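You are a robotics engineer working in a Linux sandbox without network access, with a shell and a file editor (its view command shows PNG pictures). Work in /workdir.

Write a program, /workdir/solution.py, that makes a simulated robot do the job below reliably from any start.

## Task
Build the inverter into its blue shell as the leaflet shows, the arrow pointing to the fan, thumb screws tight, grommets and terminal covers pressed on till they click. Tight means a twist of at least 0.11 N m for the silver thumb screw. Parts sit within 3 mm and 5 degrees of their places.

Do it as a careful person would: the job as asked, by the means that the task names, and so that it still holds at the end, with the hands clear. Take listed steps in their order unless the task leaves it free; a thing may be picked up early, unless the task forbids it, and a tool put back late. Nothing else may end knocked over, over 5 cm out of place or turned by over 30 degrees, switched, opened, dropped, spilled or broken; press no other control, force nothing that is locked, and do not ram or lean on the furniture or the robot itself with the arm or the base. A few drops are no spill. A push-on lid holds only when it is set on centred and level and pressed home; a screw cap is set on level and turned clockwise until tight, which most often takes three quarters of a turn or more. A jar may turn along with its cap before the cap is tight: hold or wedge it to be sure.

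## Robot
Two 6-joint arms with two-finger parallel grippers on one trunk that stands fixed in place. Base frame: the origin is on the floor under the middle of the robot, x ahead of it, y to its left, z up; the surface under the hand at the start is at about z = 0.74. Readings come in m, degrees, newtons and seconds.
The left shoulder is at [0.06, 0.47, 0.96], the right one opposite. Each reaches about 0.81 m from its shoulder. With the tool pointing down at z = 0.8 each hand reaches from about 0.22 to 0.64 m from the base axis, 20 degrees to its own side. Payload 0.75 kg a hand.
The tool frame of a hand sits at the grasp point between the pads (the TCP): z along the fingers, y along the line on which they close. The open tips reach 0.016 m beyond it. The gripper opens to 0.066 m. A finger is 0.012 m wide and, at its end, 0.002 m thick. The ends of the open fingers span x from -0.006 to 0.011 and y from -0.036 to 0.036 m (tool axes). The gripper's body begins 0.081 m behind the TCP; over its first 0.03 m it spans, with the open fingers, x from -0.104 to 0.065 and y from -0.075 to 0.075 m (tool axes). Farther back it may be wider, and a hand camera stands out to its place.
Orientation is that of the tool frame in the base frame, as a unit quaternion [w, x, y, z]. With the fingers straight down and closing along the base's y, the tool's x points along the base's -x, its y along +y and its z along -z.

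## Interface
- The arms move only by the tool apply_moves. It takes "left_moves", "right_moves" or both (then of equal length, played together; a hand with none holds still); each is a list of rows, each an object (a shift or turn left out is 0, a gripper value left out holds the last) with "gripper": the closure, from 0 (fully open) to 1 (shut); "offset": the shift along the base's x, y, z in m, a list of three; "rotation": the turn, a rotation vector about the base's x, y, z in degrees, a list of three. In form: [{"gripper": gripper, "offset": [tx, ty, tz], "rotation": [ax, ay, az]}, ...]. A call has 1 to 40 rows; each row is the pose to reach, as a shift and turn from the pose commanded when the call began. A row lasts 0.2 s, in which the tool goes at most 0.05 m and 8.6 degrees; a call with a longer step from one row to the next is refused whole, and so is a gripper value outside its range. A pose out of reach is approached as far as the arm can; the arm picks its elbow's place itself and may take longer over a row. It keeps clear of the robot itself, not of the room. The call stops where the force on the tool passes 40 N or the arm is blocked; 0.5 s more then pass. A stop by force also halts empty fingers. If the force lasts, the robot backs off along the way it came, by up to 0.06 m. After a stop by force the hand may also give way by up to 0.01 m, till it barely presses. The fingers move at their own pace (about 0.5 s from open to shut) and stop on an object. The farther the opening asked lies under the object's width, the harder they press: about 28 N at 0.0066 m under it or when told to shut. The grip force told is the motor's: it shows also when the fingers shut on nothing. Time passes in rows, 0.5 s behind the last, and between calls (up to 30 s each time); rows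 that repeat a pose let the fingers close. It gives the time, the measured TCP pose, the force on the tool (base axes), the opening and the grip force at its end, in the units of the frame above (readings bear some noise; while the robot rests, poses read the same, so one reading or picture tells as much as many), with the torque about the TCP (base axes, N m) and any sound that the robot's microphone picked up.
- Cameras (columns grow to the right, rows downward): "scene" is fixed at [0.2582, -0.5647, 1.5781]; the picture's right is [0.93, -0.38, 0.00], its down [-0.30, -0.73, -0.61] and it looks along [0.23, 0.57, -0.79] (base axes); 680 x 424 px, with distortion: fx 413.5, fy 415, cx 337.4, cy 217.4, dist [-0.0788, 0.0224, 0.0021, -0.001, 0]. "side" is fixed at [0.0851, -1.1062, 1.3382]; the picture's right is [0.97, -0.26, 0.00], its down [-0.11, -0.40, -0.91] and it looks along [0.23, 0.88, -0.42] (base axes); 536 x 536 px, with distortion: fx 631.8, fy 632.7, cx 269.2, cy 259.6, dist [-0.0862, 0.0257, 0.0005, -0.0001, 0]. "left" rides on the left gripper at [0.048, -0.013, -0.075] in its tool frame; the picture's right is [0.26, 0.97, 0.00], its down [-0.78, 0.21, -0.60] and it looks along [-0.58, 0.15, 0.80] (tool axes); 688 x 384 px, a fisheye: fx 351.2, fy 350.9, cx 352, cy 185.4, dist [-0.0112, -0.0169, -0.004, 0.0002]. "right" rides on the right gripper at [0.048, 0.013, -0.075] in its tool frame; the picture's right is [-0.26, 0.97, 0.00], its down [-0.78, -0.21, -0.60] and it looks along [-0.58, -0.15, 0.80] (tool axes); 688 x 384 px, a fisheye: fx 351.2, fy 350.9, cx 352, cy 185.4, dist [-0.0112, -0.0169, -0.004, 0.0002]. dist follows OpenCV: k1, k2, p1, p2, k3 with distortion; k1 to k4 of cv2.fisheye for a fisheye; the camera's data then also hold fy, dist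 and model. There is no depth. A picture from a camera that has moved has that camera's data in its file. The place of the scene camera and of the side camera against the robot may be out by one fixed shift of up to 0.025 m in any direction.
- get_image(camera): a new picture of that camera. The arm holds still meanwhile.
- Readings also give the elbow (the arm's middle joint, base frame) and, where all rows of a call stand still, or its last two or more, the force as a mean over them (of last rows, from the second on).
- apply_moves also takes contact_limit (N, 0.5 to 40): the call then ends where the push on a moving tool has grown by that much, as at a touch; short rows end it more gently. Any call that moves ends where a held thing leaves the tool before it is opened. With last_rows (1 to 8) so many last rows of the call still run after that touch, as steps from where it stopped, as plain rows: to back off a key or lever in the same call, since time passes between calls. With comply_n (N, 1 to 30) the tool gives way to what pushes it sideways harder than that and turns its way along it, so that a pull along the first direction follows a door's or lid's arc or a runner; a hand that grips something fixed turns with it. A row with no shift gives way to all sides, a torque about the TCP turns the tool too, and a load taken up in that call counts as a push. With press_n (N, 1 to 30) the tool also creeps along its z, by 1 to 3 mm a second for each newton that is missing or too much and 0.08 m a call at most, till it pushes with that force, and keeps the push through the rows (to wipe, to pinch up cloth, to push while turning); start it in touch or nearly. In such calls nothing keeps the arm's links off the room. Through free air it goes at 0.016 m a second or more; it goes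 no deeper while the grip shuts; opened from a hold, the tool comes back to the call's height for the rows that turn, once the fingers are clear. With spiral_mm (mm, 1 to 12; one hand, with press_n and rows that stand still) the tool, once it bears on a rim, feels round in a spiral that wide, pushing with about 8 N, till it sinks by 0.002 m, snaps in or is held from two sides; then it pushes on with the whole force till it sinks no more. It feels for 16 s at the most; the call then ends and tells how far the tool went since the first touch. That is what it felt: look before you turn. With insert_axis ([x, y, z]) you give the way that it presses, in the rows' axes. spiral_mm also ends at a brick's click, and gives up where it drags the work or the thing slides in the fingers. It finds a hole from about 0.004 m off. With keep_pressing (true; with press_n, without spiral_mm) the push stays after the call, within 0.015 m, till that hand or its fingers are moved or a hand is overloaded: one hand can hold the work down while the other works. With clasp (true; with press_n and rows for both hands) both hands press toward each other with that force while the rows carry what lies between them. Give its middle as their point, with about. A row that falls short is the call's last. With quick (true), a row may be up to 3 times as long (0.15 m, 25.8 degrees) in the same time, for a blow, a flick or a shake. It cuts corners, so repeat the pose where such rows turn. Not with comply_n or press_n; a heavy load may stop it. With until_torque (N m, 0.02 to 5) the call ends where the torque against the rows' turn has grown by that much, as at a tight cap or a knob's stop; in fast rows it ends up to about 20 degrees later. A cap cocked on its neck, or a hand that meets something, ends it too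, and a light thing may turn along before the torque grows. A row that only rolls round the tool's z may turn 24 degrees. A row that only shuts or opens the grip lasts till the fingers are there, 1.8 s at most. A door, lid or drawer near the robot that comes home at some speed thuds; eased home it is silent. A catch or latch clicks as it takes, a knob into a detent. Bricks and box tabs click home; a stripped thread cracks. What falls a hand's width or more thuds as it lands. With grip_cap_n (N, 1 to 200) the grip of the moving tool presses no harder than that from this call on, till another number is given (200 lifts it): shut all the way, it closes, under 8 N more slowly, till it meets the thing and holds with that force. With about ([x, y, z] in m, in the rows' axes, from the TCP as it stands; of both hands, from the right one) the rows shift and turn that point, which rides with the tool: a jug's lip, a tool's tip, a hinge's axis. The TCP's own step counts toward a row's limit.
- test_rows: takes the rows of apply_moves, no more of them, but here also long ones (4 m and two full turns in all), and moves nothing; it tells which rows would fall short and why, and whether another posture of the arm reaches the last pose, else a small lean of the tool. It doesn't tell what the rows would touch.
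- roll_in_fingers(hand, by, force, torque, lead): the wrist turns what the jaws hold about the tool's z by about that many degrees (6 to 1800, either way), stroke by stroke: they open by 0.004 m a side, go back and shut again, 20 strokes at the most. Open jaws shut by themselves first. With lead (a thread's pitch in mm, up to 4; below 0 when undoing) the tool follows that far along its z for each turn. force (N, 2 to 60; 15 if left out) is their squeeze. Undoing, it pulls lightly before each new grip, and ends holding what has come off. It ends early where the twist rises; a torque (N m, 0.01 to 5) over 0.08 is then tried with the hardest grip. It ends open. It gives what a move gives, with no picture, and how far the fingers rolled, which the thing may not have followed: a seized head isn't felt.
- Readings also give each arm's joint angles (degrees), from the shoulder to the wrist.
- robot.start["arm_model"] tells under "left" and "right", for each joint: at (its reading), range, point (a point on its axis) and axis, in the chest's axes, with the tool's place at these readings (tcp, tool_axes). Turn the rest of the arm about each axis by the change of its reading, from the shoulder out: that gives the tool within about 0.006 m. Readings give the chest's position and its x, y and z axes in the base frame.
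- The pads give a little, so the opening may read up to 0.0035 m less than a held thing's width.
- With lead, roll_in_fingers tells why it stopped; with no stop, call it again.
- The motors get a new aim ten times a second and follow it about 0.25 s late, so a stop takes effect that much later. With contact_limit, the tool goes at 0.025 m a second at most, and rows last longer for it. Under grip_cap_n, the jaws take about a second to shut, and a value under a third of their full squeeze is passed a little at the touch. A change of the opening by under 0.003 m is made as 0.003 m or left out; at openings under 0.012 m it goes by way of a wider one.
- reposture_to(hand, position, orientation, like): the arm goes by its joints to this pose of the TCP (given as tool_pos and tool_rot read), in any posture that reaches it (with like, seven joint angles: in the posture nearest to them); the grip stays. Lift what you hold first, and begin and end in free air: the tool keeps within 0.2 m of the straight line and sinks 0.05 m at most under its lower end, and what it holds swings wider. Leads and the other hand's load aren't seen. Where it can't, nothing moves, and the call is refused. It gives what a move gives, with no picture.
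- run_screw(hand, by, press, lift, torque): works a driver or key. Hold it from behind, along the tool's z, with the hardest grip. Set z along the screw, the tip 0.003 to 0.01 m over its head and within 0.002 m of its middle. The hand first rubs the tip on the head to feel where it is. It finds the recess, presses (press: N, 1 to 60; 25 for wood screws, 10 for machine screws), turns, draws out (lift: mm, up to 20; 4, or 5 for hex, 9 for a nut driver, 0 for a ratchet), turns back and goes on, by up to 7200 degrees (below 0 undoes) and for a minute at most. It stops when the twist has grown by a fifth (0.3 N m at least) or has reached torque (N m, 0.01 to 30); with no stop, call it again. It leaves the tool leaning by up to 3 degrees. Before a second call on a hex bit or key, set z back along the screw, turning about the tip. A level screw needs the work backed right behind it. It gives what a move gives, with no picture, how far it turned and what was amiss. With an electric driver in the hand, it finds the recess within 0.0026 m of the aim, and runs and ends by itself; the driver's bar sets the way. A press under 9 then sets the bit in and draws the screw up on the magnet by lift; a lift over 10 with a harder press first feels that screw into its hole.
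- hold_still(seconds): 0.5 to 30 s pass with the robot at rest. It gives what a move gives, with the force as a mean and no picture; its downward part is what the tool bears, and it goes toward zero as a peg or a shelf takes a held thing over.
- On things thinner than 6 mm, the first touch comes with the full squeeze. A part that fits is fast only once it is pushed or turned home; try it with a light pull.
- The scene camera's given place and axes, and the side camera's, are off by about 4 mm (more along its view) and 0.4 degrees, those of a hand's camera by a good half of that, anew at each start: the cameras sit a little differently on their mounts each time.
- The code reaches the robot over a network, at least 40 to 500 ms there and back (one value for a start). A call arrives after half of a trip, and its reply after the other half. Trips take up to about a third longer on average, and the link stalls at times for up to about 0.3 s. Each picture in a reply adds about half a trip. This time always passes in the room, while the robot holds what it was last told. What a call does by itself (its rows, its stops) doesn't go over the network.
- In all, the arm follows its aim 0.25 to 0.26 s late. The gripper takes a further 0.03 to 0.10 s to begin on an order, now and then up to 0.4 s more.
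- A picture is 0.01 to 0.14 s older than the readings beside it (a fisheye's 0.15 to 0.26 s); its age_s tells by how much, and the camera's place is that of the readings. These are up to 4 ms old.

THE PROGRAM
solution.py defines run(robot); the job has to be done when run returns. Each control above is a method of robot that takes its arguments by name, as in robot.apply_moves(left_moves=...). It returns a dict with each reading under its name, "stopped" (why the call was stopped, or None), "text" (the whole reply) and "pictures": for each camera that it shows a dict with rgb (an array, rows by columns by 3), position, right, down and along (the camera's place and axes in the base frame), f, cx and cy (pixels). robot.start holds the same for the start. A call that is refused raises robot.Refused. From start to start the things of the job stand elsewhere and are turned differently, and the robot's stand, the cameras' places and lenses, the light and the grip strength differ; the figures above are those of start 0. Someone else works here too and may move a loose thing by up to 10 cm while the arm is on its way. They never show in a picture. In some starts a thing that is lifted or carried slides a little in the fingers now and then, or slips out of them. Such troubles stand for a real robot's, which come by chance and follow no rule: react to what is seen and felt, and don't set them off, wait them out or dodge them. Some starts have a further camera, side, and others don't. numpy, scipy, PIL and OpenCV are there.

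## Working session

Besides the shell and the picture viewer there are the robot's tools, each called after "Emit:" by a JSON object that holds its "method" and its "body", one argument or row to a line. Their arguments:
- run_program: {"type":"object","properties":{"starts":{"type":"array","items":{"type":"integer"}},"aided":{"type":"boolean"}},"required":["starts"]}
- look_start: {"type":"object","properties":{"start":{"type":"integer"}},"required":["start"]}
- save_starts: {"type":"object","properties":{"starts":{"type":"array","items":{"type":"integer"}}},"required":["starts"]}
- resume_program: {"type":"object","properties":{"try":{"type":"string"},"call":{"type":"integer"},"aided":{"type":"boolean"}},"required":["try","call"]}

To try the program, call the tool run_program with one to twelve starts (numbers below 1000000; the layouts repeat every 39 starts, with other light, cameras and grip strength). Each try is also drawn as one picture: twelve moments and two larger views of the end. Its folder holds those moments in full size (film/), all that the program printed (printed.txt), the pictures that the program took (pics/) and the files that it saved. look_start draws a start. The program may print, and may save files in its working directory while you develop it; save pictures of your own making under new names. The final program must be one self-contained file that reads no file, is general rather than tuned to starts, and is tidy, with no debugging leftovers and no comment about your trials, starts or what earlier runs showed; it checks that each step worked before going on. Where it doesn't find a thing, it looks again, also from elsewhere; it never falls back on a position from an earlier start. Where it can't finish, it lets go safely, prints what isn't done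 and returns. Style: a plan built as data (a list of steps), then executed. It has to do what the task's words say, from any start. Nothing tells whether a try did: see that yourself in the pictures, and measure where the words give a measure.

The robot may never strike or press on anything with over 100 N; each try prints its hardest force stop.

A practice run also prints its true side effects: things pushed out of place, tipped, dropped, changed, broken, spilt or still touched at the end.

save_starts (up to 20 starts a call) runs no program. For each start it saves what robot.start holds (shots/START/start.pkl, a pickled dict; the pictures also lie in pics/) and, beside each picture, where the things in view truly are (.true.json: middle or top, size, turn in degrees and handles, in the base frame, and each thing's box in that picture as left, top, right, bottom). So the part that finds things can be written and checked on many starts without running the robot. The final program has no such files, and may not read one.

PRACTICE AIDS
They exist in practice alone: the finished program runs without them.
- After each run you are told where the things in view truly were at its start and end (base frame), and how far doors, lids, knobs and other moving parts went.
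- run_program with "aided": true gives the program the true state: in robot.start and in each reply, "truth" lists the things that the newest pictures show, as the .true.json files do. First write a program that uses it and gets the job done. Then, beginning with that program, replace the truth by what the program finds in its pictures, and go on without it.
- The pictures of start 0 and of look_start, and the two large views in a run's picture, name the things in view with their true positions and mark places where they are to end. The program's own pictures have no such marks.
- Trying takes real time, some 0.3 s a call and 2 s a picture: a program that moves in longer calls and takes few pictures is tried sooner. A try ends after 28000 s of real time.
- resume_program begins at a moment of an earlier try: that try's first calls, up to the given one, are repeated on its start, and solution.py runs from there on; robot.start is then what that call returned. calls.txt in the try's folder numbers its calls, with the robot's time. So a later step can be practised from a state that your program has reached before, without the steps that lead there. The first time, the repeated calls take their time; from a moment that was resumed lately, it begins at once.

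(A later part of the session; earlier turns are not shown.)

```bash
cd /workdir && cat src/e_parts.py
```

```text
# ---------------------------------------------------------------- the hand (tool frame, mm)

FINGER_TRAVEL = 66.0


def finger(side, gap, drawn=True):
    corners = [(9, 0, 16), (-0.9, 0, 16), (9, 1.8, 16), (-0.9, 1.8, 16),
               (20, 4.9, -40), (-19.7, 4.9, -40), (21.6, 21, -40), (-5, 21, -40)]
    return Solid([(x, side * (gap / 2 + y), z) for x, y, z in corners], "black", crease=179, drawn=drawn)


def knuckle(side, gap):
    y = side * (gap / 2 + np.array([6.0, 25.0]))
    root = [(x, side * (gap / 2 + b), z) for x, b, z in
            [(20, 4.9, -38), (-19.5, 4.7, -38), (21.6, 20.6, -38), (-5, 21, -38),
             (23, 6, -55), (-26, 6, -55), (23, 27, -55), (-8, 27, -55),
             (24, 7, -81), (-26, 8, -81), (24, 33, -81), (-8, 33, -81)]]
    return [Solid(root, "black", drawn=False),
            lathe((23, 0, -54), [(y[0], 8.5), (y[1], 9.8)], "black", axis=1, sides=12, drawn=False)]


@cache
def fingers(gap):
    """The two fingers at an opening in mm."""
    return Shape([finger(1, gap), finger(-1, gap)] + knuckle(1, gap) + knuckle(-1, gap), 1.0)


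HAND_BODY = Shape([box((-35, 35), (-80, 80), (-115, -76), "black"), box((25, 70), (-30, 30), (-105, -65), "black"),
                   box((-110, -30), (-30, 30), (-145, -88), "black"), box((-48, 48), (-45, 45), (-245, -115), "black")], 5.0)
HAND_BULK = np.array([(-0.11, 0, -0.116, 1), (0.05, 0, -0.085, 1), (0, 0.06, -0.095, 1), (0, -0.06, -0.095, 1), (0, 0, -0.22, 1)]).T
DECK = Shape([box((-100, 189), (-700, 700), (768, 830), "black")]
             + [lathe((60, y, 0), [(830, 110), (905, 110), (1000, 70)], "black", sides=8) for y in (470, -470)], 10.0)


# ---------------------------------------------------------------- the parts (own frames, mm)

CORNERS = list(itertools.product((1, -1), repeat=2))


def lower_shell():
    """Origin under the middle; the arrow lies on the flange at -y and points to -x."""
    solids = [box((-118, 118), (-46, 46), (0, 2), "blue"), box((-48.1, 8.3), (-68.1, -51.8), (8.5, 8.6), "yellow")]
    for a in (1, -1):
        solids += [box((-118, 118), (a * 43, a * 46), (0, 29.6), "blue"), box((-95, 95), (a * 46, a * 72), (0, 8.5), "blue"),
                   box((-85, 85), (a * 36.2, a * 43), (0, 4.9), "blue"), box((a * 85, a * 87.7), (-43, 43), (0, 10.1), "blue")]
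    for a, b in CORNERS:
        solids += [lathe((a * 101, b * 37.5, 0), [(2, 4.27), (58.8, 4.27)], "any", sides=12),
                   lathe((a * 101, b * 37.5, 0), [(58.8, 4.27), (59, 4.27)], "brass", sides=12),
                   lathe((a * 101, b * 37.5, 0), [(59, 2.0), (59.1, 2.0)], "any", sides=12),
                   lathe((a * 70, b * 61, 0), [(8.5, 4.0), (8.6, 4.0)], "any", sides=12),
                   box((a * 115.5, a * 118), (b * 39.9, b * 43), (0, 29.6), "blue"),
                   box((a * 107.7, a * 110.3), (b * 39.9, b * 43), (0, 29.6), "blue")]
    return Shape(solids, 2.0)


def upper_shell():
    solids = [box((-118, 118), (-46, 46), (28.9, 30.9), "blue")]
    solids += [box((-118, 118), (a * 43, a * 46), (0, 28.9), "blue") for a in (1, -1)]
    solids += [box((-73, 73), (y - 0.8, y + 0.8), (30.9, 42), "blue") for y in (-20, -12, -4, 4, 12, 20)]
    solids += [lathe((a * 101, b * 37.5, 0), [(30.9, 2.6), (31, 2.6)], "any", sides=12) for a, b in CORNERS]
    return Shape(solids, 2.0)


def fan_end():
    """Origin in the middle of the plate's lower edge; +y is inward, the red terminal at +x."""
    solids = [box((-42.5, 42.5), (-1, 1), (0, 55), "black"), box((-19.4, 19.4), (1, 14.4), (5, 42.3), "black"),
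              lathe((0, 0, 22), [(-2.2, 18), (-1, 18)], "any", axis=1, sides=12, drawn=False)]
    for x, paint in ((27.1, "red"), (-27.1, "black")):
        solids += [lathe((x, 0, 42), [(-1, 7.1), (-22.5, 6.8), (-24, 5.3)], paint, axis=1, sides=16, crease=60),
                   lathe((x, 0, 42), [(1, 4.3), (8.8, 4.3)], "brass", axis=1, sides=8, crease=60)]
    return Shape(solids, 1.5)


def outlet_end():
    """Origin in the middle of the plate's lower edge; +y is inward."""
    return Shape([box((-42.5, 42.5), (-1, 1), (0, 55), "black"), box((-33.1, 20.1), (-5.5, -1), (2.7, 49.1), "black"),
                  box((-30.8, -9.4), (1, 18.6), (5.3, 45.9), "black"), box((-3.7, 17.6), (1, 18.6), (5.3, 45.9), "black"),
                  box((22.6, 30), (-4.4, -1), (28.5, 45.4), "red"), box((22.1, 30.5), (1, 5.9), (28.5, 45.4), "black")], 1.5)


def circuit_board():
    """Origin on the bench under the middle; the heat sink is at -x, +y."""
    solids = [box((-84, 84), (-41.1, 41.1), (1.5, 3.1), "green"), box((-54.9, 10.9), (18.85, 40.8), (27.3, 47.5), "white"),
              box((-54.9, 10.9), (18.85, 22), (3.1, 27.3), "white", drawn=False),
              box((-44.4, -0.7), (-10.3, 4), (47.1, 47.4), "yellow"), box((-44.1, -1), (-10.3, 4), (3.1, 47.1), "black", drawn=False),
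              box((-44.4, -44.1), (-10.3, 4), (7, 47.4), "yellow"), box((-1, -0.7), (-10.3, 4), (7, 47.4), "yellow"),
              box((-35.4, -9.7), (-17.3, 12), (10, 39.4), "any", drawn=False), box((16, 74), (-41, -36), (3.1, 22), "any", drawn=False),
              lathe((74.5, -15.7, 21.9), [(-7.4, 14.2), (-3.4, 18.2), (3.4, 18.2), (7.4, 14.2)], "copper", axis=0, sides=14, crease=90),
              box((55.7, 78.9), (5, 13.8), (3.1, 23.4), "red")]
    for x, y, radius, top in ((4, -31.1, 7, 38.3), (-66.3, -17.5, 5.7, 29.5), (-66.3, -0.2, 5.7, 29.5)):
        solids += [lathe((x, y, 0), [(3.1, radius + 0.6), (top - 0.1, radius + 0.6)], "black", sides=12, drawn=False),
                   lathe((x, y, 0), [(top - 0.1, radius), (top, radius)], "white", sides=12)]
    return Shape(solids, 2.0)


def liner():
    return Shape([box((-83.5, 83.5), (-34, 34), (0, 1), "pale")]
                 + [box((-83.5, 83.5), (a * 33.2, a * 34), (1, 4), "pale") for a in (1, -1)], 2.0)


def pad():
    return Shape([box((-30, 30), (-10, 10), (-1.5, 1.5), "pink")], 1.5)


def grommet():
    """Origin in the middle of the head, the peg along -z. So it is with the screw and the covers."""
    return Shape([lathe((0, 0, 0), [(-4.3, 7.5), (4.3, 7.5)], "black"), lathe((0, 0, 0), [(-12.7, 3.6), (-4.3, 3.6)], "black", sides=12),
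                  lathe((0, 0, 0), [(4.3, 3.05), (4.5, 3.05)], "brass", sides=16)], 1.0)


def screw():
    return Shape([lathe((0, 0, 0), [(-4.5, 7.4), (4.5, 7.4)], "silver"), lathe((0, 0, 0), [(-7.5, 3.5), (-4.5, 3.5)], "silver", sides=12),
                  lathe((0, 0, 0), [(-17.5, 1.5), (-7.5, 1.5)], "silver", sides=12)], 0.7)


def cover(paint):
    return Shape([lathe((0, 0, 0), [(-9.5, 9.4), (9.5, 9.4)], paint)], 1.0)


# ---------------------------------------------------------------- what else is on the bench

def strip():
    """The wooden strip along x, with four small holes and four large ones."""
    return Shape([box((-136, 136), (-13, 13), (0, 14), "wood")]
                 + [lathe((x, 0, 0), [(14, r), (14.1, r)], "any", sides=12) for x, r in STRIP_HOLES], 3.0)


STRIP_HOLES = [(x, 4.5 if x > 0 else 2.5) for x in range(-119, 120, 34)]


def rack():
    """The rack in which the two ends stand, along x, at y = 37.5 and -37.5."""
    return Shape([box((-48, 48), (-67, 67), (0, 3), "wood")]
                 + [box((a * 40.5, a * 46), (b * 32.5, b * 42.5), (3, 16), "wood") for a, b in CORNERS], 3.0)


def stand():
    """The stand of the liner (at y = -35) and the pad (at y = 50)."""
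    return Shape([box((-50, 50), (-70, 70), (0, 3), "wood"), box((-44, 44), (-55, -15), (3, 15), "wood", drawn=False)]
                 + [box((a * 12, a * 20), (44, 56), (3, 16), "wood") for a in (1, -1)], 3.0)


def leaflet():
    """The room that the leaflet takes up. Origin in the middle of its foot; it leans back towards +x."""
    return Shape([Solid([(x, y, z) for x, z in ((-10, 0), (140, 270), (200, 0)) for y in (-232, 232)], "any")], 8.0)


# ---------------------------------------------------------------- how things may rest and be held

Rest = namedtuple("Rest", "T lying turns rise lean")  # turns: yaws worth trying; rise, lean: doubt in mm, degrees
Grasp = namedtuple("Grasp", "T width opening cost weight", defaults=[0])  # T: the tool's pose on the part; width (0: unknown), opening in mm
PINCH = np.array([4, 0, 16]) * MM  # the middle of the fingertips' ends, in the tool frame
TILTS = (0, 15, -15, 30, -30)


@dataclass(eq=False)
class Kind:
    """A sort of thing. It is put down in its first rest; a match counts from the score `sure`, a fit from the cover `least`.

    It looks the same from `sides` sides about its z, and with `faces` = 2 also upside down.
    `marks` (some places, their half width, their paint) tell one end from the other where the outline does not.
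    `face` is all that can be trusted of a shiny thing seen end on, whose sides mirror what is round it.
    `fallen` are further rests, into which it gets only once it has been handled.
    """
    name: str
    shape: Shape
    rests: list
    sure: float
    grasps: list = ()
    count: int = 1
    sides: int = 1
    faces: int = 1
    marks: tuple = None
    pokes: list = ()
    least: float = 0.4
    face: Face = None
    fallen: tuple = ()

    @property
    def small(self):
        return self.shape.radius < 0.02

    @property
    def rise(self):
        """How far it is lifted straight up before it may go another way."""
        return 0.014 if self.small else 0.028

    @cached_property
    def rough_grasps(self):
        """Grasps across a round thing that lies on its side, in any direction. They are only good for putting it elsewhere."""
        grasps = []
        for angle, aside in itertools.product(range(0, 360, 15), (0, 3, -3)):
            closing, across = turn(Z, angle)[:3, :2].T
            centre = 0 if abs(closing[1]) < 0.75 else -self.shape.middle[2] / MM
            grasps += pinches(centre * Y + aside * across, (closing,), 0, 5, (0, 25, -25, 42, -42, 48, -48, 55, -55),
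                              self.shape.radius * 1.7 / MM + abs(centre) + 2, abs(aside) / 6, True)
        return [g._replace(T=turn(X, -90) @ g.T) for g in grasps]

    def alike(self, T, lying=False):
        """The poses in which it looks as it does in T. A round thing that lies is held by its level diameter only."""
        return np.vstack([spins(T @ turn(X, 180 * k), 2 if lying and self.small else self.sides) for k in range(self.faces)])


def resting(tip, height, turns, rise=0.3, lean=0.15):
    return Rest(shift(z=height * MM) @ turn(X, tip), 30 < tip < 150, turns, rise, lean)


def pinches(point, closings, width, depth, tilts=TILTS, spare=12, cost=0.0, shallow=False):
    """Grasps of a spot `width` mm across, at tilts about the closing line, the fingertips `depth` mm past the spot.

    With `shallow`, no corner of a tilted fingertip goes deeper than that.
    """
    grasps = []
    for y, tilt in itertools.product(closings, tilts):
        past = (depth - 5 * abs(np.sin(np.radians(tilt)))) / np.cos(np.radians(tilt)) if shallow else depth
        T = pose(np.array(point) * MM, np.c_[np.cross(y, -Z), y, -Z]) @ turn(Y, tilt) @ pose(past * MM * Z - PINCH)
        grasps.append(Grasp(T, width, min(width + spare, FINGER_TRAVEL), cost))
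    return grasps


def lifting(weight, grasps):
    """Grasps that have to bear a weight (kg) which counts."""
    return [g._replace(weight=weight) for g in grasps]


def pokes(top, tilts):
    """Poses in which the shut fingertips bear on the middle of a round part's end, `top` mm up its z."""
    ways = [turn(X, 180) @ turn(axis, tilt) for tilt in tilts for axis in (X, Y) if (axis is Y or 0 < tilt <= 60)]
    return [Grasp(shift(z=top * MM) @ R @ pose(np.sign(R[2, :3].round(3)) * (5, 1.8, 0) * MM - PINCH), 0, 0, 0) for R in ways]


def plate_pinches(y, width, height):
    return [g for tilt in range(-40, 41, 10) for g in pinches((0, y, height), (Y, -Y), width, 0, (tilt,), 14, (tilt / 40) ** 4)]


def side_pinches(point, width, depth, tilts):
    """Grasps along an end's x, by which it can be stood up after a fall. With a tilt above zero, the hand is on the outer side."""
    return [g for way in (1, -1) for g in pinches(point, (way * X,), width, depth, way * np.array(tilts), cost=8)]


def wall_pinches(x, y, cost):
    return pinches((x, y, 29.6), (Y, -Y), 3, 17, cost=cost)


EDGE_PINCHES = [g._replace(T=turn(X, -90 * way) @ g.T) for way in (1, -1)  # on an end that lies flat
                for g in pinches((0, -27.5 * way, 0), (Y, -Y), 55, 4.5, (0, 22, -22, 40, -40), cost=1, shallow=True)]
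TWIRL = Grasp(turn(X, 180) @ shift(-0.0013, 0, -0.0108), 14.8, 28, 0)  # a thumb screw from above, on the axis of the wrist
LOWER = Kind("lower shell", lower_shell(), [resting(0, 0, 44)], 0.35,
             lifting(0.27, wall_pinches(0, 44.5, 0) + wall_pinches(0, -44.5, 0) + wall_pinches(-27, -44.5, 0.3) + wall_pinches(36, 44.5, 0.5)),
             marks=([(-20, -60, 8.6)], 14, "yellow"))
UPPER = Kind("upper shell", upper_shell(), [resting(0, 0, 44)], 0.35,
             lifting(0.1, [g for tilt in TILTS for g in pinches((0, 0, 42), (Y,), 41.6, 8, (tilt,), 14, (min(tilt, 0) / 25) ** 2)]), sides=2)
BOARD = Kind("circuit board", circuit_board(), [resting(0, 0, 36)], 0.1,
             lifting(0.2, pinches((-22.5, -3.2, 47.4), (X, -X), 43.7, 17)), least=0.25)
LINER = Kind("liner", liner(), [resting(0, 0, 36, 6, 0.5), resting(0, 16, 36, 6, 0.5)], 0.4,
             [g for x in (0, -30, 30) for tilt in (0, 15, -15)
              for g in pinches((x, 33.6, 4), (Y, -Y), 0.8, 3.5, (tilt,), 11, abs(x) / 60 + abs(tilt) / 10, True)], sides=2,
             pokes=[g for x in (0, -25, 25) for g in pinches((x, 0, 0), (X, -X, Y, -Y), 0, 0, spare=0, cost=abs(x) / 25, shallow=True)])
PAD = Kind("thermal pad", pad(),
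           [resting(0, 1.5, 24, 0.3, 0.5), resting(0, 1.5, 24, 3, 6), resting(0, 17.5, 24, 2, 3),
            resting(45, 11, 24, 3, 12), resting(80, 13, 24, 3, 12)], 0.25,
           pinches((0, 0, 1.5), (Y,), 20, 3.4, shallow=True)
           + pinches((0, 0, 0), (X,), 60, 1.2, TILTS + (45, -45), cost=1.0, shallow=True)
           + pinches((0, 0, 0), (X,), 60, 2, (60, -60, 75, -75, 90, -90), cost=2.0), sides=2, faces=2)
FAN = Kind("fan end", fan_end(), [resting(0, 3, 24, 1, 2)], 0.35,
           plate_pinches(6.1, 16.6, 30) + EDGE_PINCHES + side_pinches((0, 8.5, 15), 38.8, 0, (-38, -60, -85))
           + [g for x in (27.1, -27.1) for g in side_pinches((x, -13, 42), 13.9, 4, (37, 45, 53))], least=0.3,
           fallen=(resting(-20.5, 0.4, 24, 0.5, 2), resting(-90, 14.4, 24, 0.5, 1), resting(58, 0.9, 24, 0.5, 2)))
OUTLET = Kind("outlet end", outlet_end(), [resting(0, 3, 24, 1, 2)], 0.3,
              plate_pinches(6.55, 24.1, 32) + EDGE_PINCHES + side_pinches((-6.6, 12, 18), 48.4, 0, (-38, -44))
              + side_pinches((-6.5, -5.2, 14), 53.2, 0, (40, 50)), least=0.3,
              fallen=(resting(-16.8, 0.3, 24, 0.5, 2), resting(-90, 18.6, 24, 0.5, 1), resting(90, 5.5, 24, 0.5, 1)))
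GROMMET = Kind("grommet", grommet(), [resting(0, 12.7, 1, 2.5, 1), resting(90, 7.5, 16, 1, 5)], 0.3,
               pinches((0, 0, 0), (X,), 15, 3, TILTS + (45, -45, 60, -60, 80, -80, 110, -110, 135, -135), 10), count=4, sides=24,
               pokes=pokes(4.3, (0, 20, -20, 35, -35)), fallen=(resting(180, 4.3, 1),))
SCREW = Kind("thumb screw", screw(), [resting(90, 7.4, 24, 0.3, 1), resting(0, 21, 1, 0.7, 4), resting(90, 21.4, 24, 0.5, 5)], 0.42,
             pinches((0, 0, 0), (X,), 13.6, 3, (20, 35, -35, 45, -45, 55, -55, 70, -70, 90, -90, 110, -110, 125, -125, 140, -140), 11.2)
             + pinches((0, 0, 0), (X,), 13.6, 3, (0,), 11.2, cost=0.8),
             count=4, sides=24, least=0.3, face=Face(7.15, 4.5))
RED_COVER, BLACK_COVER = (Kind(paint + " cover", cover(paint), [resting(0, 9.5, 1), resting(90, 9.4, 12)], 0.4,
                               pinches((0, 0, 1), (X,), 18.8, 3, (0, 20, -20, 35, -35, 45, -45, 50, -50, 55, -55, 80, -80)), sides=24,
                               pokes=pokes(9.5, (20, -20, 40, -40, 60, -60)), face=Face(9.3, 9.5))
                          for paint in ("red", "black"))
STRIP = Kind("strip", strip(), [resting(0, 0, 72)], 0.3, marks=([(x, 0, 14) for x, _ in STRIP_HOLES[:4]], 5, "wood"))
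RACK = Kind("rack", rack(), [resting(0, 0, 36)], 0.1)
STAND = Kind("stand", stand(), [resting(0, 0, 36)], 0.1)
```

```bash
cd /workdir && cat src/i_cell.py src/g_world.py
```

```text
# ---------------------------------------------------------------- the robot at its bench

EASY = np.array([30, 10, 80, 0, 80, 0])
PARKED = np.array([8, -14, 121, 0, 73, 0])
JOINT_SPARE = np.array([5, 2.5, 10, 15, 5, 12])
SLIP = carried(pose(PINCH), doubt([2.5, 0.3, 2.5], [1, 8, 1]))  # how a held part may slide, in the tool frame
DECOY = Shape([box((-20, 20), (-20, 20), (0, 15), "any")])
GAZES = np.array([turn(Z, b) @ turn(Y, 180 - s) @ turn(Z, r) for s in (8, 20, 32, 44) for b in range(0, 360, 20) for r in range(0, 360, 20)])


def hand(gap):
    return [(fingers(round(gap)), np.eye(4)), (HAND_BODY, np.eye(4))]


def room(pieces, T, scenery, far=0.01):
    """How far the pieces (shapes and their poses in a frame at T) keep from the scenery, up to `far`."""
    for (shape, own), (other, there) in itertools.product(pieces, scenery):
        if far > -0.01:
            far = min(far, separation(shape, T @ own, other, there, max(far, 0.0)))
    return far


def headroom(pieces, T):
    """How far the pieces keep above the bench."""
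    return min(apply(T @ own, shape.corners)[:, 2].min() for shape, own in pieces) - TABLE


def vacated(view, thing, screens):
    """Whether a picture shows bare bench well within where a thing's main paint should be."""
    grid, eye = np.mgrid[3:view.size[0]:6, 3:view.size[1]:6].T, view.T[:3, 3]
    rays = view.rays(grid) @ view.T[:3, :3].T
    far, solid, _ = thing.shape.cast(apply(inv(thing.pose), eye), rays @ thing.pose[:3, :3])
    own = (thing.shape.paints[solid] == thing.shape.paints[0]) & (view.clear[3::6, 3::6].ravel() > 0)
    for other, T in screens:
        own[own] = other.cast(apply(inv(T), eye), rays[own] @ T[:3, :3])[0] > far[own]
    step = 6 * norm(thing.middle - eye) / view.f[0]
    own = cv2.erode(np.uint8(own.reshape(grid.shape[:2])), np.ones((1 + 2 * int(np.ceil(0.004 / step)),) * 2)) > 0
    bare = own & (cv2.blur(view.shows("bench"), (9, 9))[3::6, 3::6] > 200)
    return bare.sum() > max(0.15 * own.sum(), (0.01 / step) ** 2)


def effort(arm, T, weight=0):
    """How much harder than at ease it is for an arm to work at each of many tool poses; infinite where it cannot.

    Far out, the shoulder is too weak to lift a `weight`. Poses like those at which work has lately been `spoilt` count as harder.
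    """
    q = arm.joints_for_all(T)
    _, shoulder, elbow, twisted, pitch, roll = np.moveaxis(q, -1, 0)
    moment = (1.2 + weight) * np.linalg.norm(T[..., :2, 3] - arm.chain.shoulder[:2], axis=-1)
    moment += 3.65 * UPPER_ARM * np.sin(np.radians(shoulder + CROOK)) + 2 * FOREARM * np.sin(np.radians(shoulder + elbow))
    inside = ((q > JOINT_RANGE[0] + JOINT_SPARE) & (q < JOINT_RANGE[1] - JOINT_SPARE)).all(axis=-1)
    over = np.maximum(0, [(shoulder - 56) / 8, (shoulder - 63) / 1.2, (58 - elbow) / 15, np.minimum((48 - elbow) / 4, 3.5),
                          (elbow - 145) / 15, (35 - pitch) / 18, (pitch - 105) / 12, (abs(twisted) - 45) / 45, (abs(roll) - 130) / 25,
                          np.sign(weight) * np.minimum((moment - 2.37) / 0.022, 5)])
    on_deck = ((T[..., 0, :] @ HAND_BULK < 0.22) & (T[..., 2, :] @ HAND_BULK < 0.885)).any(axis=-1)
    failed = sum(1.5 * np.exp(-(((T - S)[..., :2, 1:] / (0.2, 0.2, 0.02)) ** 2).sum(axis=(-1, -2))) for S in arm.spoilt)
    return np.where(inside & (T[..., 2, 2] < -0.35) & ~on_deck, (over ** 2).sum(axis=0) + failed, np.inf)


def spaced(arm, stops):
    """Joints in steps of one row along straight runs between the stops, easing off at both ends."""
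    stops = np.array(stops)
    fine = np.vstack([np.linspace(a, b, 8, endpoint=False) for a, b in zip(stops, stops[1:])] + [stops[-1]])
    poses = [arm.chain.forward(q) for q in fine]
    rows = np.cumsum([0] + [max(np.divide(gap_between(a, b), (0.035, 7.0))) + 1e-6 for a, b in zip(poses, poses[1:])])
    marks = np.linspace(0, rows[-1], int(rows[-1]) + 2)[1:]
    marks = np.r_[marks[0] / 3, marks[:-1], marks[-1] - marks[0] * np.array([0.45, 0.15, 0])]
    return list(np.array([np.interp(marks, rows, column) for column in fine.T]).T)


class Cell:
    """The arms, the things, and the ways of the hands between them."""

    def __init__(self, robot):
        self.robot, self.belief, self.things = robot, Belief(), []
        self.bench = Frame(self.belief, None, np.eye(4), doubt(0, 0))
        self.arms = [Arm(robot, side, self.belief) for side in ("left", "right")]
        self.arms[0].partner, self.arms[1].partner = self.arms[::-1]
        self.bounds, self.decoys, self.attempt = [], [], None

    def add(self, kind):
        self.things.append(Thing(self.belief, kind))
        return self.things[-1]

    def all(self, kind):
        return [t for t in self.things if t.kind is kind]

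    def one(self, kind):
        return self.all(kind)[0]

    @property
    def unsure(self):
        """Whether something tall stands in an unknown place."""
        return any(thing.lost and thing.shape.high[2] > 0.04 for thing in self.things)

    def riders(self, thing):
        """A thing and all that is built into it."""
        return [thing] + [r for t in self.things if t.parent is thing for r in self.riders(t)]

    def scenery(self, without=()):
        """The shapes and poses of all that a hand may run into. What has been built in is taken to be just in its seat."""
        things = [(t.shape, t.pose if t.seat is None else self.one(LOWER).pose @ t.seat) for t in self.things if t not in without]
        return [(shape, T) for shape, T in things if T[2, 3] > 0] + self.bounds[1:] + [(DECK, np.eye(4))]

    def miss(self, thing):
        """Note that a thing could not be had. A small one is looked for anew if it may have rolled; in the end it is taken for a decoy."""
        thing.misses += 1
        if thing.kind.small and thing.rest and (thing.rest.lying or thing.misses % 3 == 0):
            self.decoys += [(DECOY, flat(*thing.middle[:2], 0))] * (thing.misses % 3 == 0)
            thing.lose()

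    # ---- looking

    def observe(self, arm, *doubted, only=None):
        """Take a picture and measure the things near the hand in it. The load and the `doubted` may have shifted.

        With empty hands, work stops if a large thing has gone from its place, unless it has been found just there again before.
        """
        view = arm.take(arm.picture())
        self.measure_in(view, only or self.things, doubted)
        for thing in () if arm.busy or arm.partner.busy else view.missed:
            movable = thing.rest and thing.shape.radius > 0.04 and thing.kind not in (RACK, STAND)
            refound = any(norm(haunt - thing.middle) < 0.008 for haunt in thing.haunts[-1:])
            if movable and not refound and vacated(view, thing, self.screening(thing, view.T[:3, 3])):
                thing.lose()
                raise Trouble("the %s has been moved" % thing.name)
        return view

    def measure_in(self, view, things, doubted=()):
        eye, load = view.frame.pose[:3, 3], view.arm.load
        view.fits, view.missed = {}, {}
        for thing in sorted(things, key=lambda t: (t is not load, t not in doubted, -t.shape.radius)):
            ray, size = thing.middle - eye, thing.shape.radius
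            if thing.watched and norm(ray) < 0.3 + size and angle_between(ray, view.T[:3, 2]) < 60 + np.degrees(size / norm(ray)):
                jolt = carried(inv(thing.T), SLIP) if thing is load else thing.play() if thing in doubted or thing.kind is LOWER else None
                least = thing.kind.least + (0.15 if jolt is None and thing.kind.small else 0)
                screens = self.screening(thing, eye)
                aspects = [(thing.shape, screens, least)]
                if thing.kind.face and angle_between(-ray, thing.pose[:3, 2]) < 50:
                    whole = thing is not load and (thing.kind is not SCREW or thing.rest is not None and thing.rest.lying)
                    aspects = [(thing.kind.face, screens + [(view.fingers, view.arm.tool.pose)], 0.5)] + aspects * whole
                for aspect in aspects:
                    fit, believed = measure(view, thing, *aspect, jolt=jolt)
                    if believed:
                        break
                (view.fits if believed else view.missed)[thing] = fit

    def screening(self, thing, eye):
        """The things that may stand between the eye and this one."""
        ray, screens = thing.middle - eye, []
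        for other in self.things:
            to = other.middle - eye
            aside = norm(to - ray * np.clip(to @ ray / (ray @ ray), 0, 1))
            if other is not thing and other.watched and aside < other.shape.radius + thing.shape.radius:
                screens.append((other.shape, other.pose))
        return screens

    def look_at(self, target, distance, *doubted, unlike=None, arms=None):
        """Observe a point from the easiest free place; with `unlike`, from another side than in that picture."""
        options = []
        for arm in arms or self.arms:
            eyes = pose(target) @ GAZES @ shift(z=-distance)
            T = eyes @ turn(X, -10) @ inv(arm.camera.T)
            q = arm.joints_for_all(T)
            cost = effort(arm, T) + (np.arccos(-GAZES[:, 2, 2]) / 0.44) ** 2 + (((q - arm.q) / (200, 200, 200, 90, 200, 200)) ** 2).sum(axis=1)
            cost += arm.busy * 1e3 + (self.bounds == []) * 1e3 * np.maximum(0, T[:, 0, 3] - 0.57)
            if unlike is not None:
                cost += 4 * np.maximum(0, 1 - np.linalg.norm(eyes[:, :3, 3] - unlike.T[:3, 3], axis=1) / (0.7 * distance))
            options += [(cost[k], arm, T[k]) for k in np.argsort(cost)[:150] if cost[k] < 100]
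        safe = 0.07 if self.unsure else 0.035
        for _, arm, T in sorted(options, key=lambda option: option[0]):
            if headroom(hand(FINGER_TRAVEL), T) > safe and room(hand(FINGER_TRAVEL), T, self.scenery(), 0.02) > 0.015:
                self.travel(arm, T, None if arm.load else FINGER_TRAVEL)
                return self.observe(arm, *doubted)
        if distance < 0.23:
            return self.look_at(target, distance + 0.04, *doubted, unlike=unlike, arms=arms)
        raise Blind("there is no place to look from")

    # ---- moving

    def route(self, arm, goal, lowest):
        """Joints by which the hand and its load get to a goal through free air, crossing no lower than `lowest`."""
        other = arm.partner
        scenery = self.scenery(self.riders(arm.load) if arm.load else ()) + [(shape, other.tool.pose) for shape, _ in hand(other.gap)]
        pieces = hand(arm.gap) + ([(arm.load.shape, arm.load.T)] if arm.load else [])

        def room_at(q):
            T = arm.pose_at(q)
            return room(pieces, T, scenery, min(0.02, headroom(pieces, T)))

        def raised(q, height):
            T = arm.pose_at(q)
            inward = unit((arm.chain.shoulder - T[:3, 3]) * (1, 1, 0))
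            tries = (arm.joints_for(pose(height * (Z + k * inward)) @ T) for k in ((0.8, 0.4, 0) if q[2] < 55 else (0, 0.4, 0.8, -0.6)))
            return next((r for r in tries if r is not None and room_at(r) > min(0.012, room_at(q))), q)

        start, best = arm.q, (-1.0, None)
        ends = room_at(start), room_at(goal)
        tops = [arm.pose_at(q)[2, 3] for q in (start, goal)]
        for level, via in [(z, []) for z in (0, 0.83, 0.86, 0.89, 0.93, 0.98) if z >= lowest] + [(z, [EASY]) for z in (0.9, 1.0)]:
            stops = [raised(q, level - z) if level > z + 0.01 else q for q, z in zip((start, goal), tops)]
            between = [np.r_[(start + goal)[0] / 2, q[1:3] - 15, q[3:5], (start + goal)[5] / 2] for q in via]
            path = spaced(arm, [start, stops[0]] + between + [stops[1], goal])
            worst = 1.0
            for k, q in enumerate(path[:-1]):
                need = min(0.015, ends[0] + 0.002 * k, ends[1] + 0.002 * (len(path) - 2 - k)) - MM
                worst = min(worst, room_at(q) - need)
                if worst < best[0]:
                    break
            if worst >= 0:
                return path
            best = max(best, (worst, path), key=lambda pair: pair[0])
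        if best[0] < -0.008:
            raise Trouble("the %s hand has no free way" % arm.side)
        return best[1]

    def travel(self, arm, T, gap=None):
        """Take a hand to a pose, round all that is known to be in the way."""
        goal = arm.reach(T)
        if not arm.partner.busy:
            self.park(arm.partner)
        self.go(arm, goal, gap)

    def go(self, arm, goal, gap=None):
        """Far out, the joints' friction may pass for a blow. So a stopped hand tries once more, higher up and closer in."""
        load = arm.load
        for last, lowest in enumerate((0.86 * self.unsure, 0.89)):
            arm.regain_aim()
            try:
                return arm.steer(self.route(arm, goal, lowest), gap)
            except Stopped:
                if last or arm.load is not load:
                    raise

    def park(self, arm):
        if np.abs(arm.q - PARKED)[:5].max() > 5:
            self.go(arm, np.r_[PARKED[:5], arm.q[5] / 2])


# ---------------------------------------------------------------- what is known of where things are

class Belief:
    """The joint covariance of the errors of all frames (an extended Kalman filter)."""

    def __init__(self):
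        self.frames, self.P = [], np.zeros((0, 0))

    def learn(self, slope, before, change, after):
        """Take in that a twist with this slope and the covariance `before` was found to be `change`, within `after`."""
        gain = self.P @ slope.T @ np.linalg.inv(before)
        self.P = self.P - gain @ (before - after) @ gain.T
        self.P = (self.P + self.P.T) / 2
        for frame, step in zip(self.frames, (gain @ change).reshape(-1, 6)):
            frame.correct(step)


class Frame:
    """An uncertain pose `T` in a parent frame, or in the base frame. Its error is a twist in its own axes."""

    def __init__(self, belief, parent, T, spread):
        self.belief, self.parent, self.T = belief, parent, T
        self.slot = slice(len(belief.P), len(belief.P) + 6)
        belief.frames.append(self)
        belief.P = block_diag(belief.P, spread)

    @property
    def pose(self):
        return self.parent.pose @ self.T if self.parent else self.T

    def slope(self, against=None):
        """How the errors of all frames show in this one's pose, or in its pose against another frame."""
        H = adjoint(inv(self.T)) @ self.parent.slope() if self.parent else np.zeros((6, len(self.belief.P)))
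        H[:, self.slot] += np.eye(6)
        return H - adjoint(inv(self.pose) @ against.pose) @ against.slope() if against else H

    def spread(self, against=None):
        H = self.slope(against)
        return H @ self.belief.P @ H.T

    def correct(self, step):
        self.T = self.T @ untwist(step)

    def loosen(self, spread, kept=1.0):
        """Let the frame have moved by `spread`, keeping only a share of its earlier error."""
        P = self.belief.P
        P[self.slot] *= kept
        P[:, self.slot] *= kept
        P[self.slot, self.slot] += spread

    def put(self, parent, T, spread):
        self.parent, self.T = parent, T
        self.loosen(spread, 0.0)

    def attach(self, parent):
        """From now on ride with another frame."""
        A = np.eye(len(self.belief.P))
        A[self.slot] = self.slope(parent)
        self.belief.P = A @ self.belief.P @ A.T
        self.T = inv(parent.pose) @ self.pose if parent else self.pose
        self.parent = parent


class Joints(Frame):
    """The tool's pose by the joints' readings `q`, each of which is off by an unknown `offset`."""

    def __init__(self, belief, chain, q):
        super().__init__(belief, None, None, np.diag(np.array([1.0, 0.5, 0.7, 2.5, 1.2, 2.5]) ** 2))
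        self.chain, self.q, self.offset = chain, q, np.zeros(6)

    @property
    def pose(self):
        return self.chain.forward(self.q + self.offset)

    def slope(self, against=None):
        H = np.zeros((6, len(self.belief.P)))
        H[:, self.slot] = adjoint(pose(R=self.pose[:3, :3].T)) @ self.chain.jacobian(self.q + self.offset)
        return H

    def correct(self, step):
        self.offset = self.offset + step


class Thing(Frame):
    """`rest` tells how a thing lies while it is loose, `seat` where in the case it has been built in.

    `berth` is where it was last let go; `haunts` are places where it was; `misses` counts the vain tries to take it.
    """

    def __init__(self, belief, kind):
        super().__init__(belief, None, shift(z=-1), doubt(0, 0))
        self.kind, self.shape, self.name = kind, kind.shape, kind.name
        self.rest = self.seat = self.berth = None
        self.haunts, self.facing = [], np.zeros(3)
        self.watched, self.misses = True, 0

    @property
    def lost(self):
        return self.rest is None and self.parent is None

    @property
    def middle(self):
        return apply(self.pose, self.shape.middle)

    def leeway(self, mm, degrees):
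        """A covariance in the thing's own axes from spreads along and about the base's axes."""
        spread = carried(pose(R=self.pose[:3, :3].T), doubt(mm, degrees))
        if self.kind.small:
            spread[5], spread[:, 5] = 0, 0
        return spread

    def play(self):
        """How far a touch may have shifted the thing."""
        if self.parent:
            return doubt([0.5, 0.5, 1.5], [2, 2, 0]) if self.kind.small else doubt([1.5, 1.5, 0.7], [1.2, 0.7, 1])
        return self.leeway([6, 6, self.rest.rise / 2], [self.rest.lean / 2, self.rest.lean / 2, 10 if self.kind.small else 3])

    def lie(self, T, rest, mm, degrees):
        """Take the thing to rest about here, give or take a shift on the bench and a turn about the vertical."""
        self.parent, self.T, self.rest = None, T, rest
        self.loosen(self.leeway([mm, mm, rest.rise], [rest.lean, rest.lean, degrees]), 0.0)

    def lose(self):
        self.haunts, self.facing, self.rest, self.seat = self.haunts + [self.middle], self.pose[:3, 0], None, None
        self.put(None, shift(z=-1), doubt(0, 0))

    def respin(self, S):
        """Turn the thing's frame by a turn under which it looks the same."""
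        P, A = self.belief.P, adjoint(inv(S))
        P[self.slot] = A @ P[self.slot]
        P[:, self.slot] = P[:, self.slot] @ A.T
        self.T = self.T @ S


def measure(view, frame, shape, hidden_by=(), least=0.4, floor=doubt(0.15, 0.12), jolt=None):
    """Fit a shape where its frame is believed to be, and learn from the fit if that is a good one.

    `jolt` is a covariance by which the frame may have moved unnoticed. Returns the fit, and whether it was believed.
    """
    view.T = view.frame.pose
    guess, slope = frame.pose, frame.slope(view.frame)
    spread = slope @ frame.belief.P @ slope.T + floor
    points, depth = shape.corners[::max(1, len(shape.corners) // 24)], 0
    if isinstance(shape, Face):  # a rim's size is not seen well enough to tell how far away it is
        ray = np.r_[unit(apply(inv(guess), view.T[:3, 3]) - shape.middle), 0, 0, 0]
        depth = np.outer(ray, ray) * 0.005 ** 2
        spread = spread + depth

    def fit_within(spread):
        sway = np.sqrt([np.trace(carried(shift(*-p), spread - depth)[:3, :3]) for p in points])
        pixels = np.median(sway * view.f[0] / np.linalg.norm(apply(guess, points) - view.T[:3, 3], axis=1))
        return fit_shape(view, shape, guess, spread, [r for r in (40, 28, 20, 14, 10) if r < 2.5 * pixels] + [6, 4, 2, 2], hidden_by)

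    def surprise(fit):
        change = twist(inv(guess) @ fit.T)
        return change @ np.linalg.solve(spread, change)

    fit = fit_within(spread)
    if jolt is not None and (fit.cover < 0.85 or surprise(fit) > 14):
        other = fit_within(spread + jolt)
        if other.cover > max(least, fit.cover + (-0.03 if surprise(fit) > 14 else 0.08)) and other.seen > 0.7 * fit.seen:
            frame.loosen(jolt)
            fit, spread = other, spread + jolt
    believed = fit.cover >= least and fit.seen >= 12 and surprise(fit) < 30
    if believed:
        frame.belief.learn(slope, spread, twist(inv(guess) @ fit.T), fit.spread)
        view.T = view.frame.pose
    return fit, believed
```

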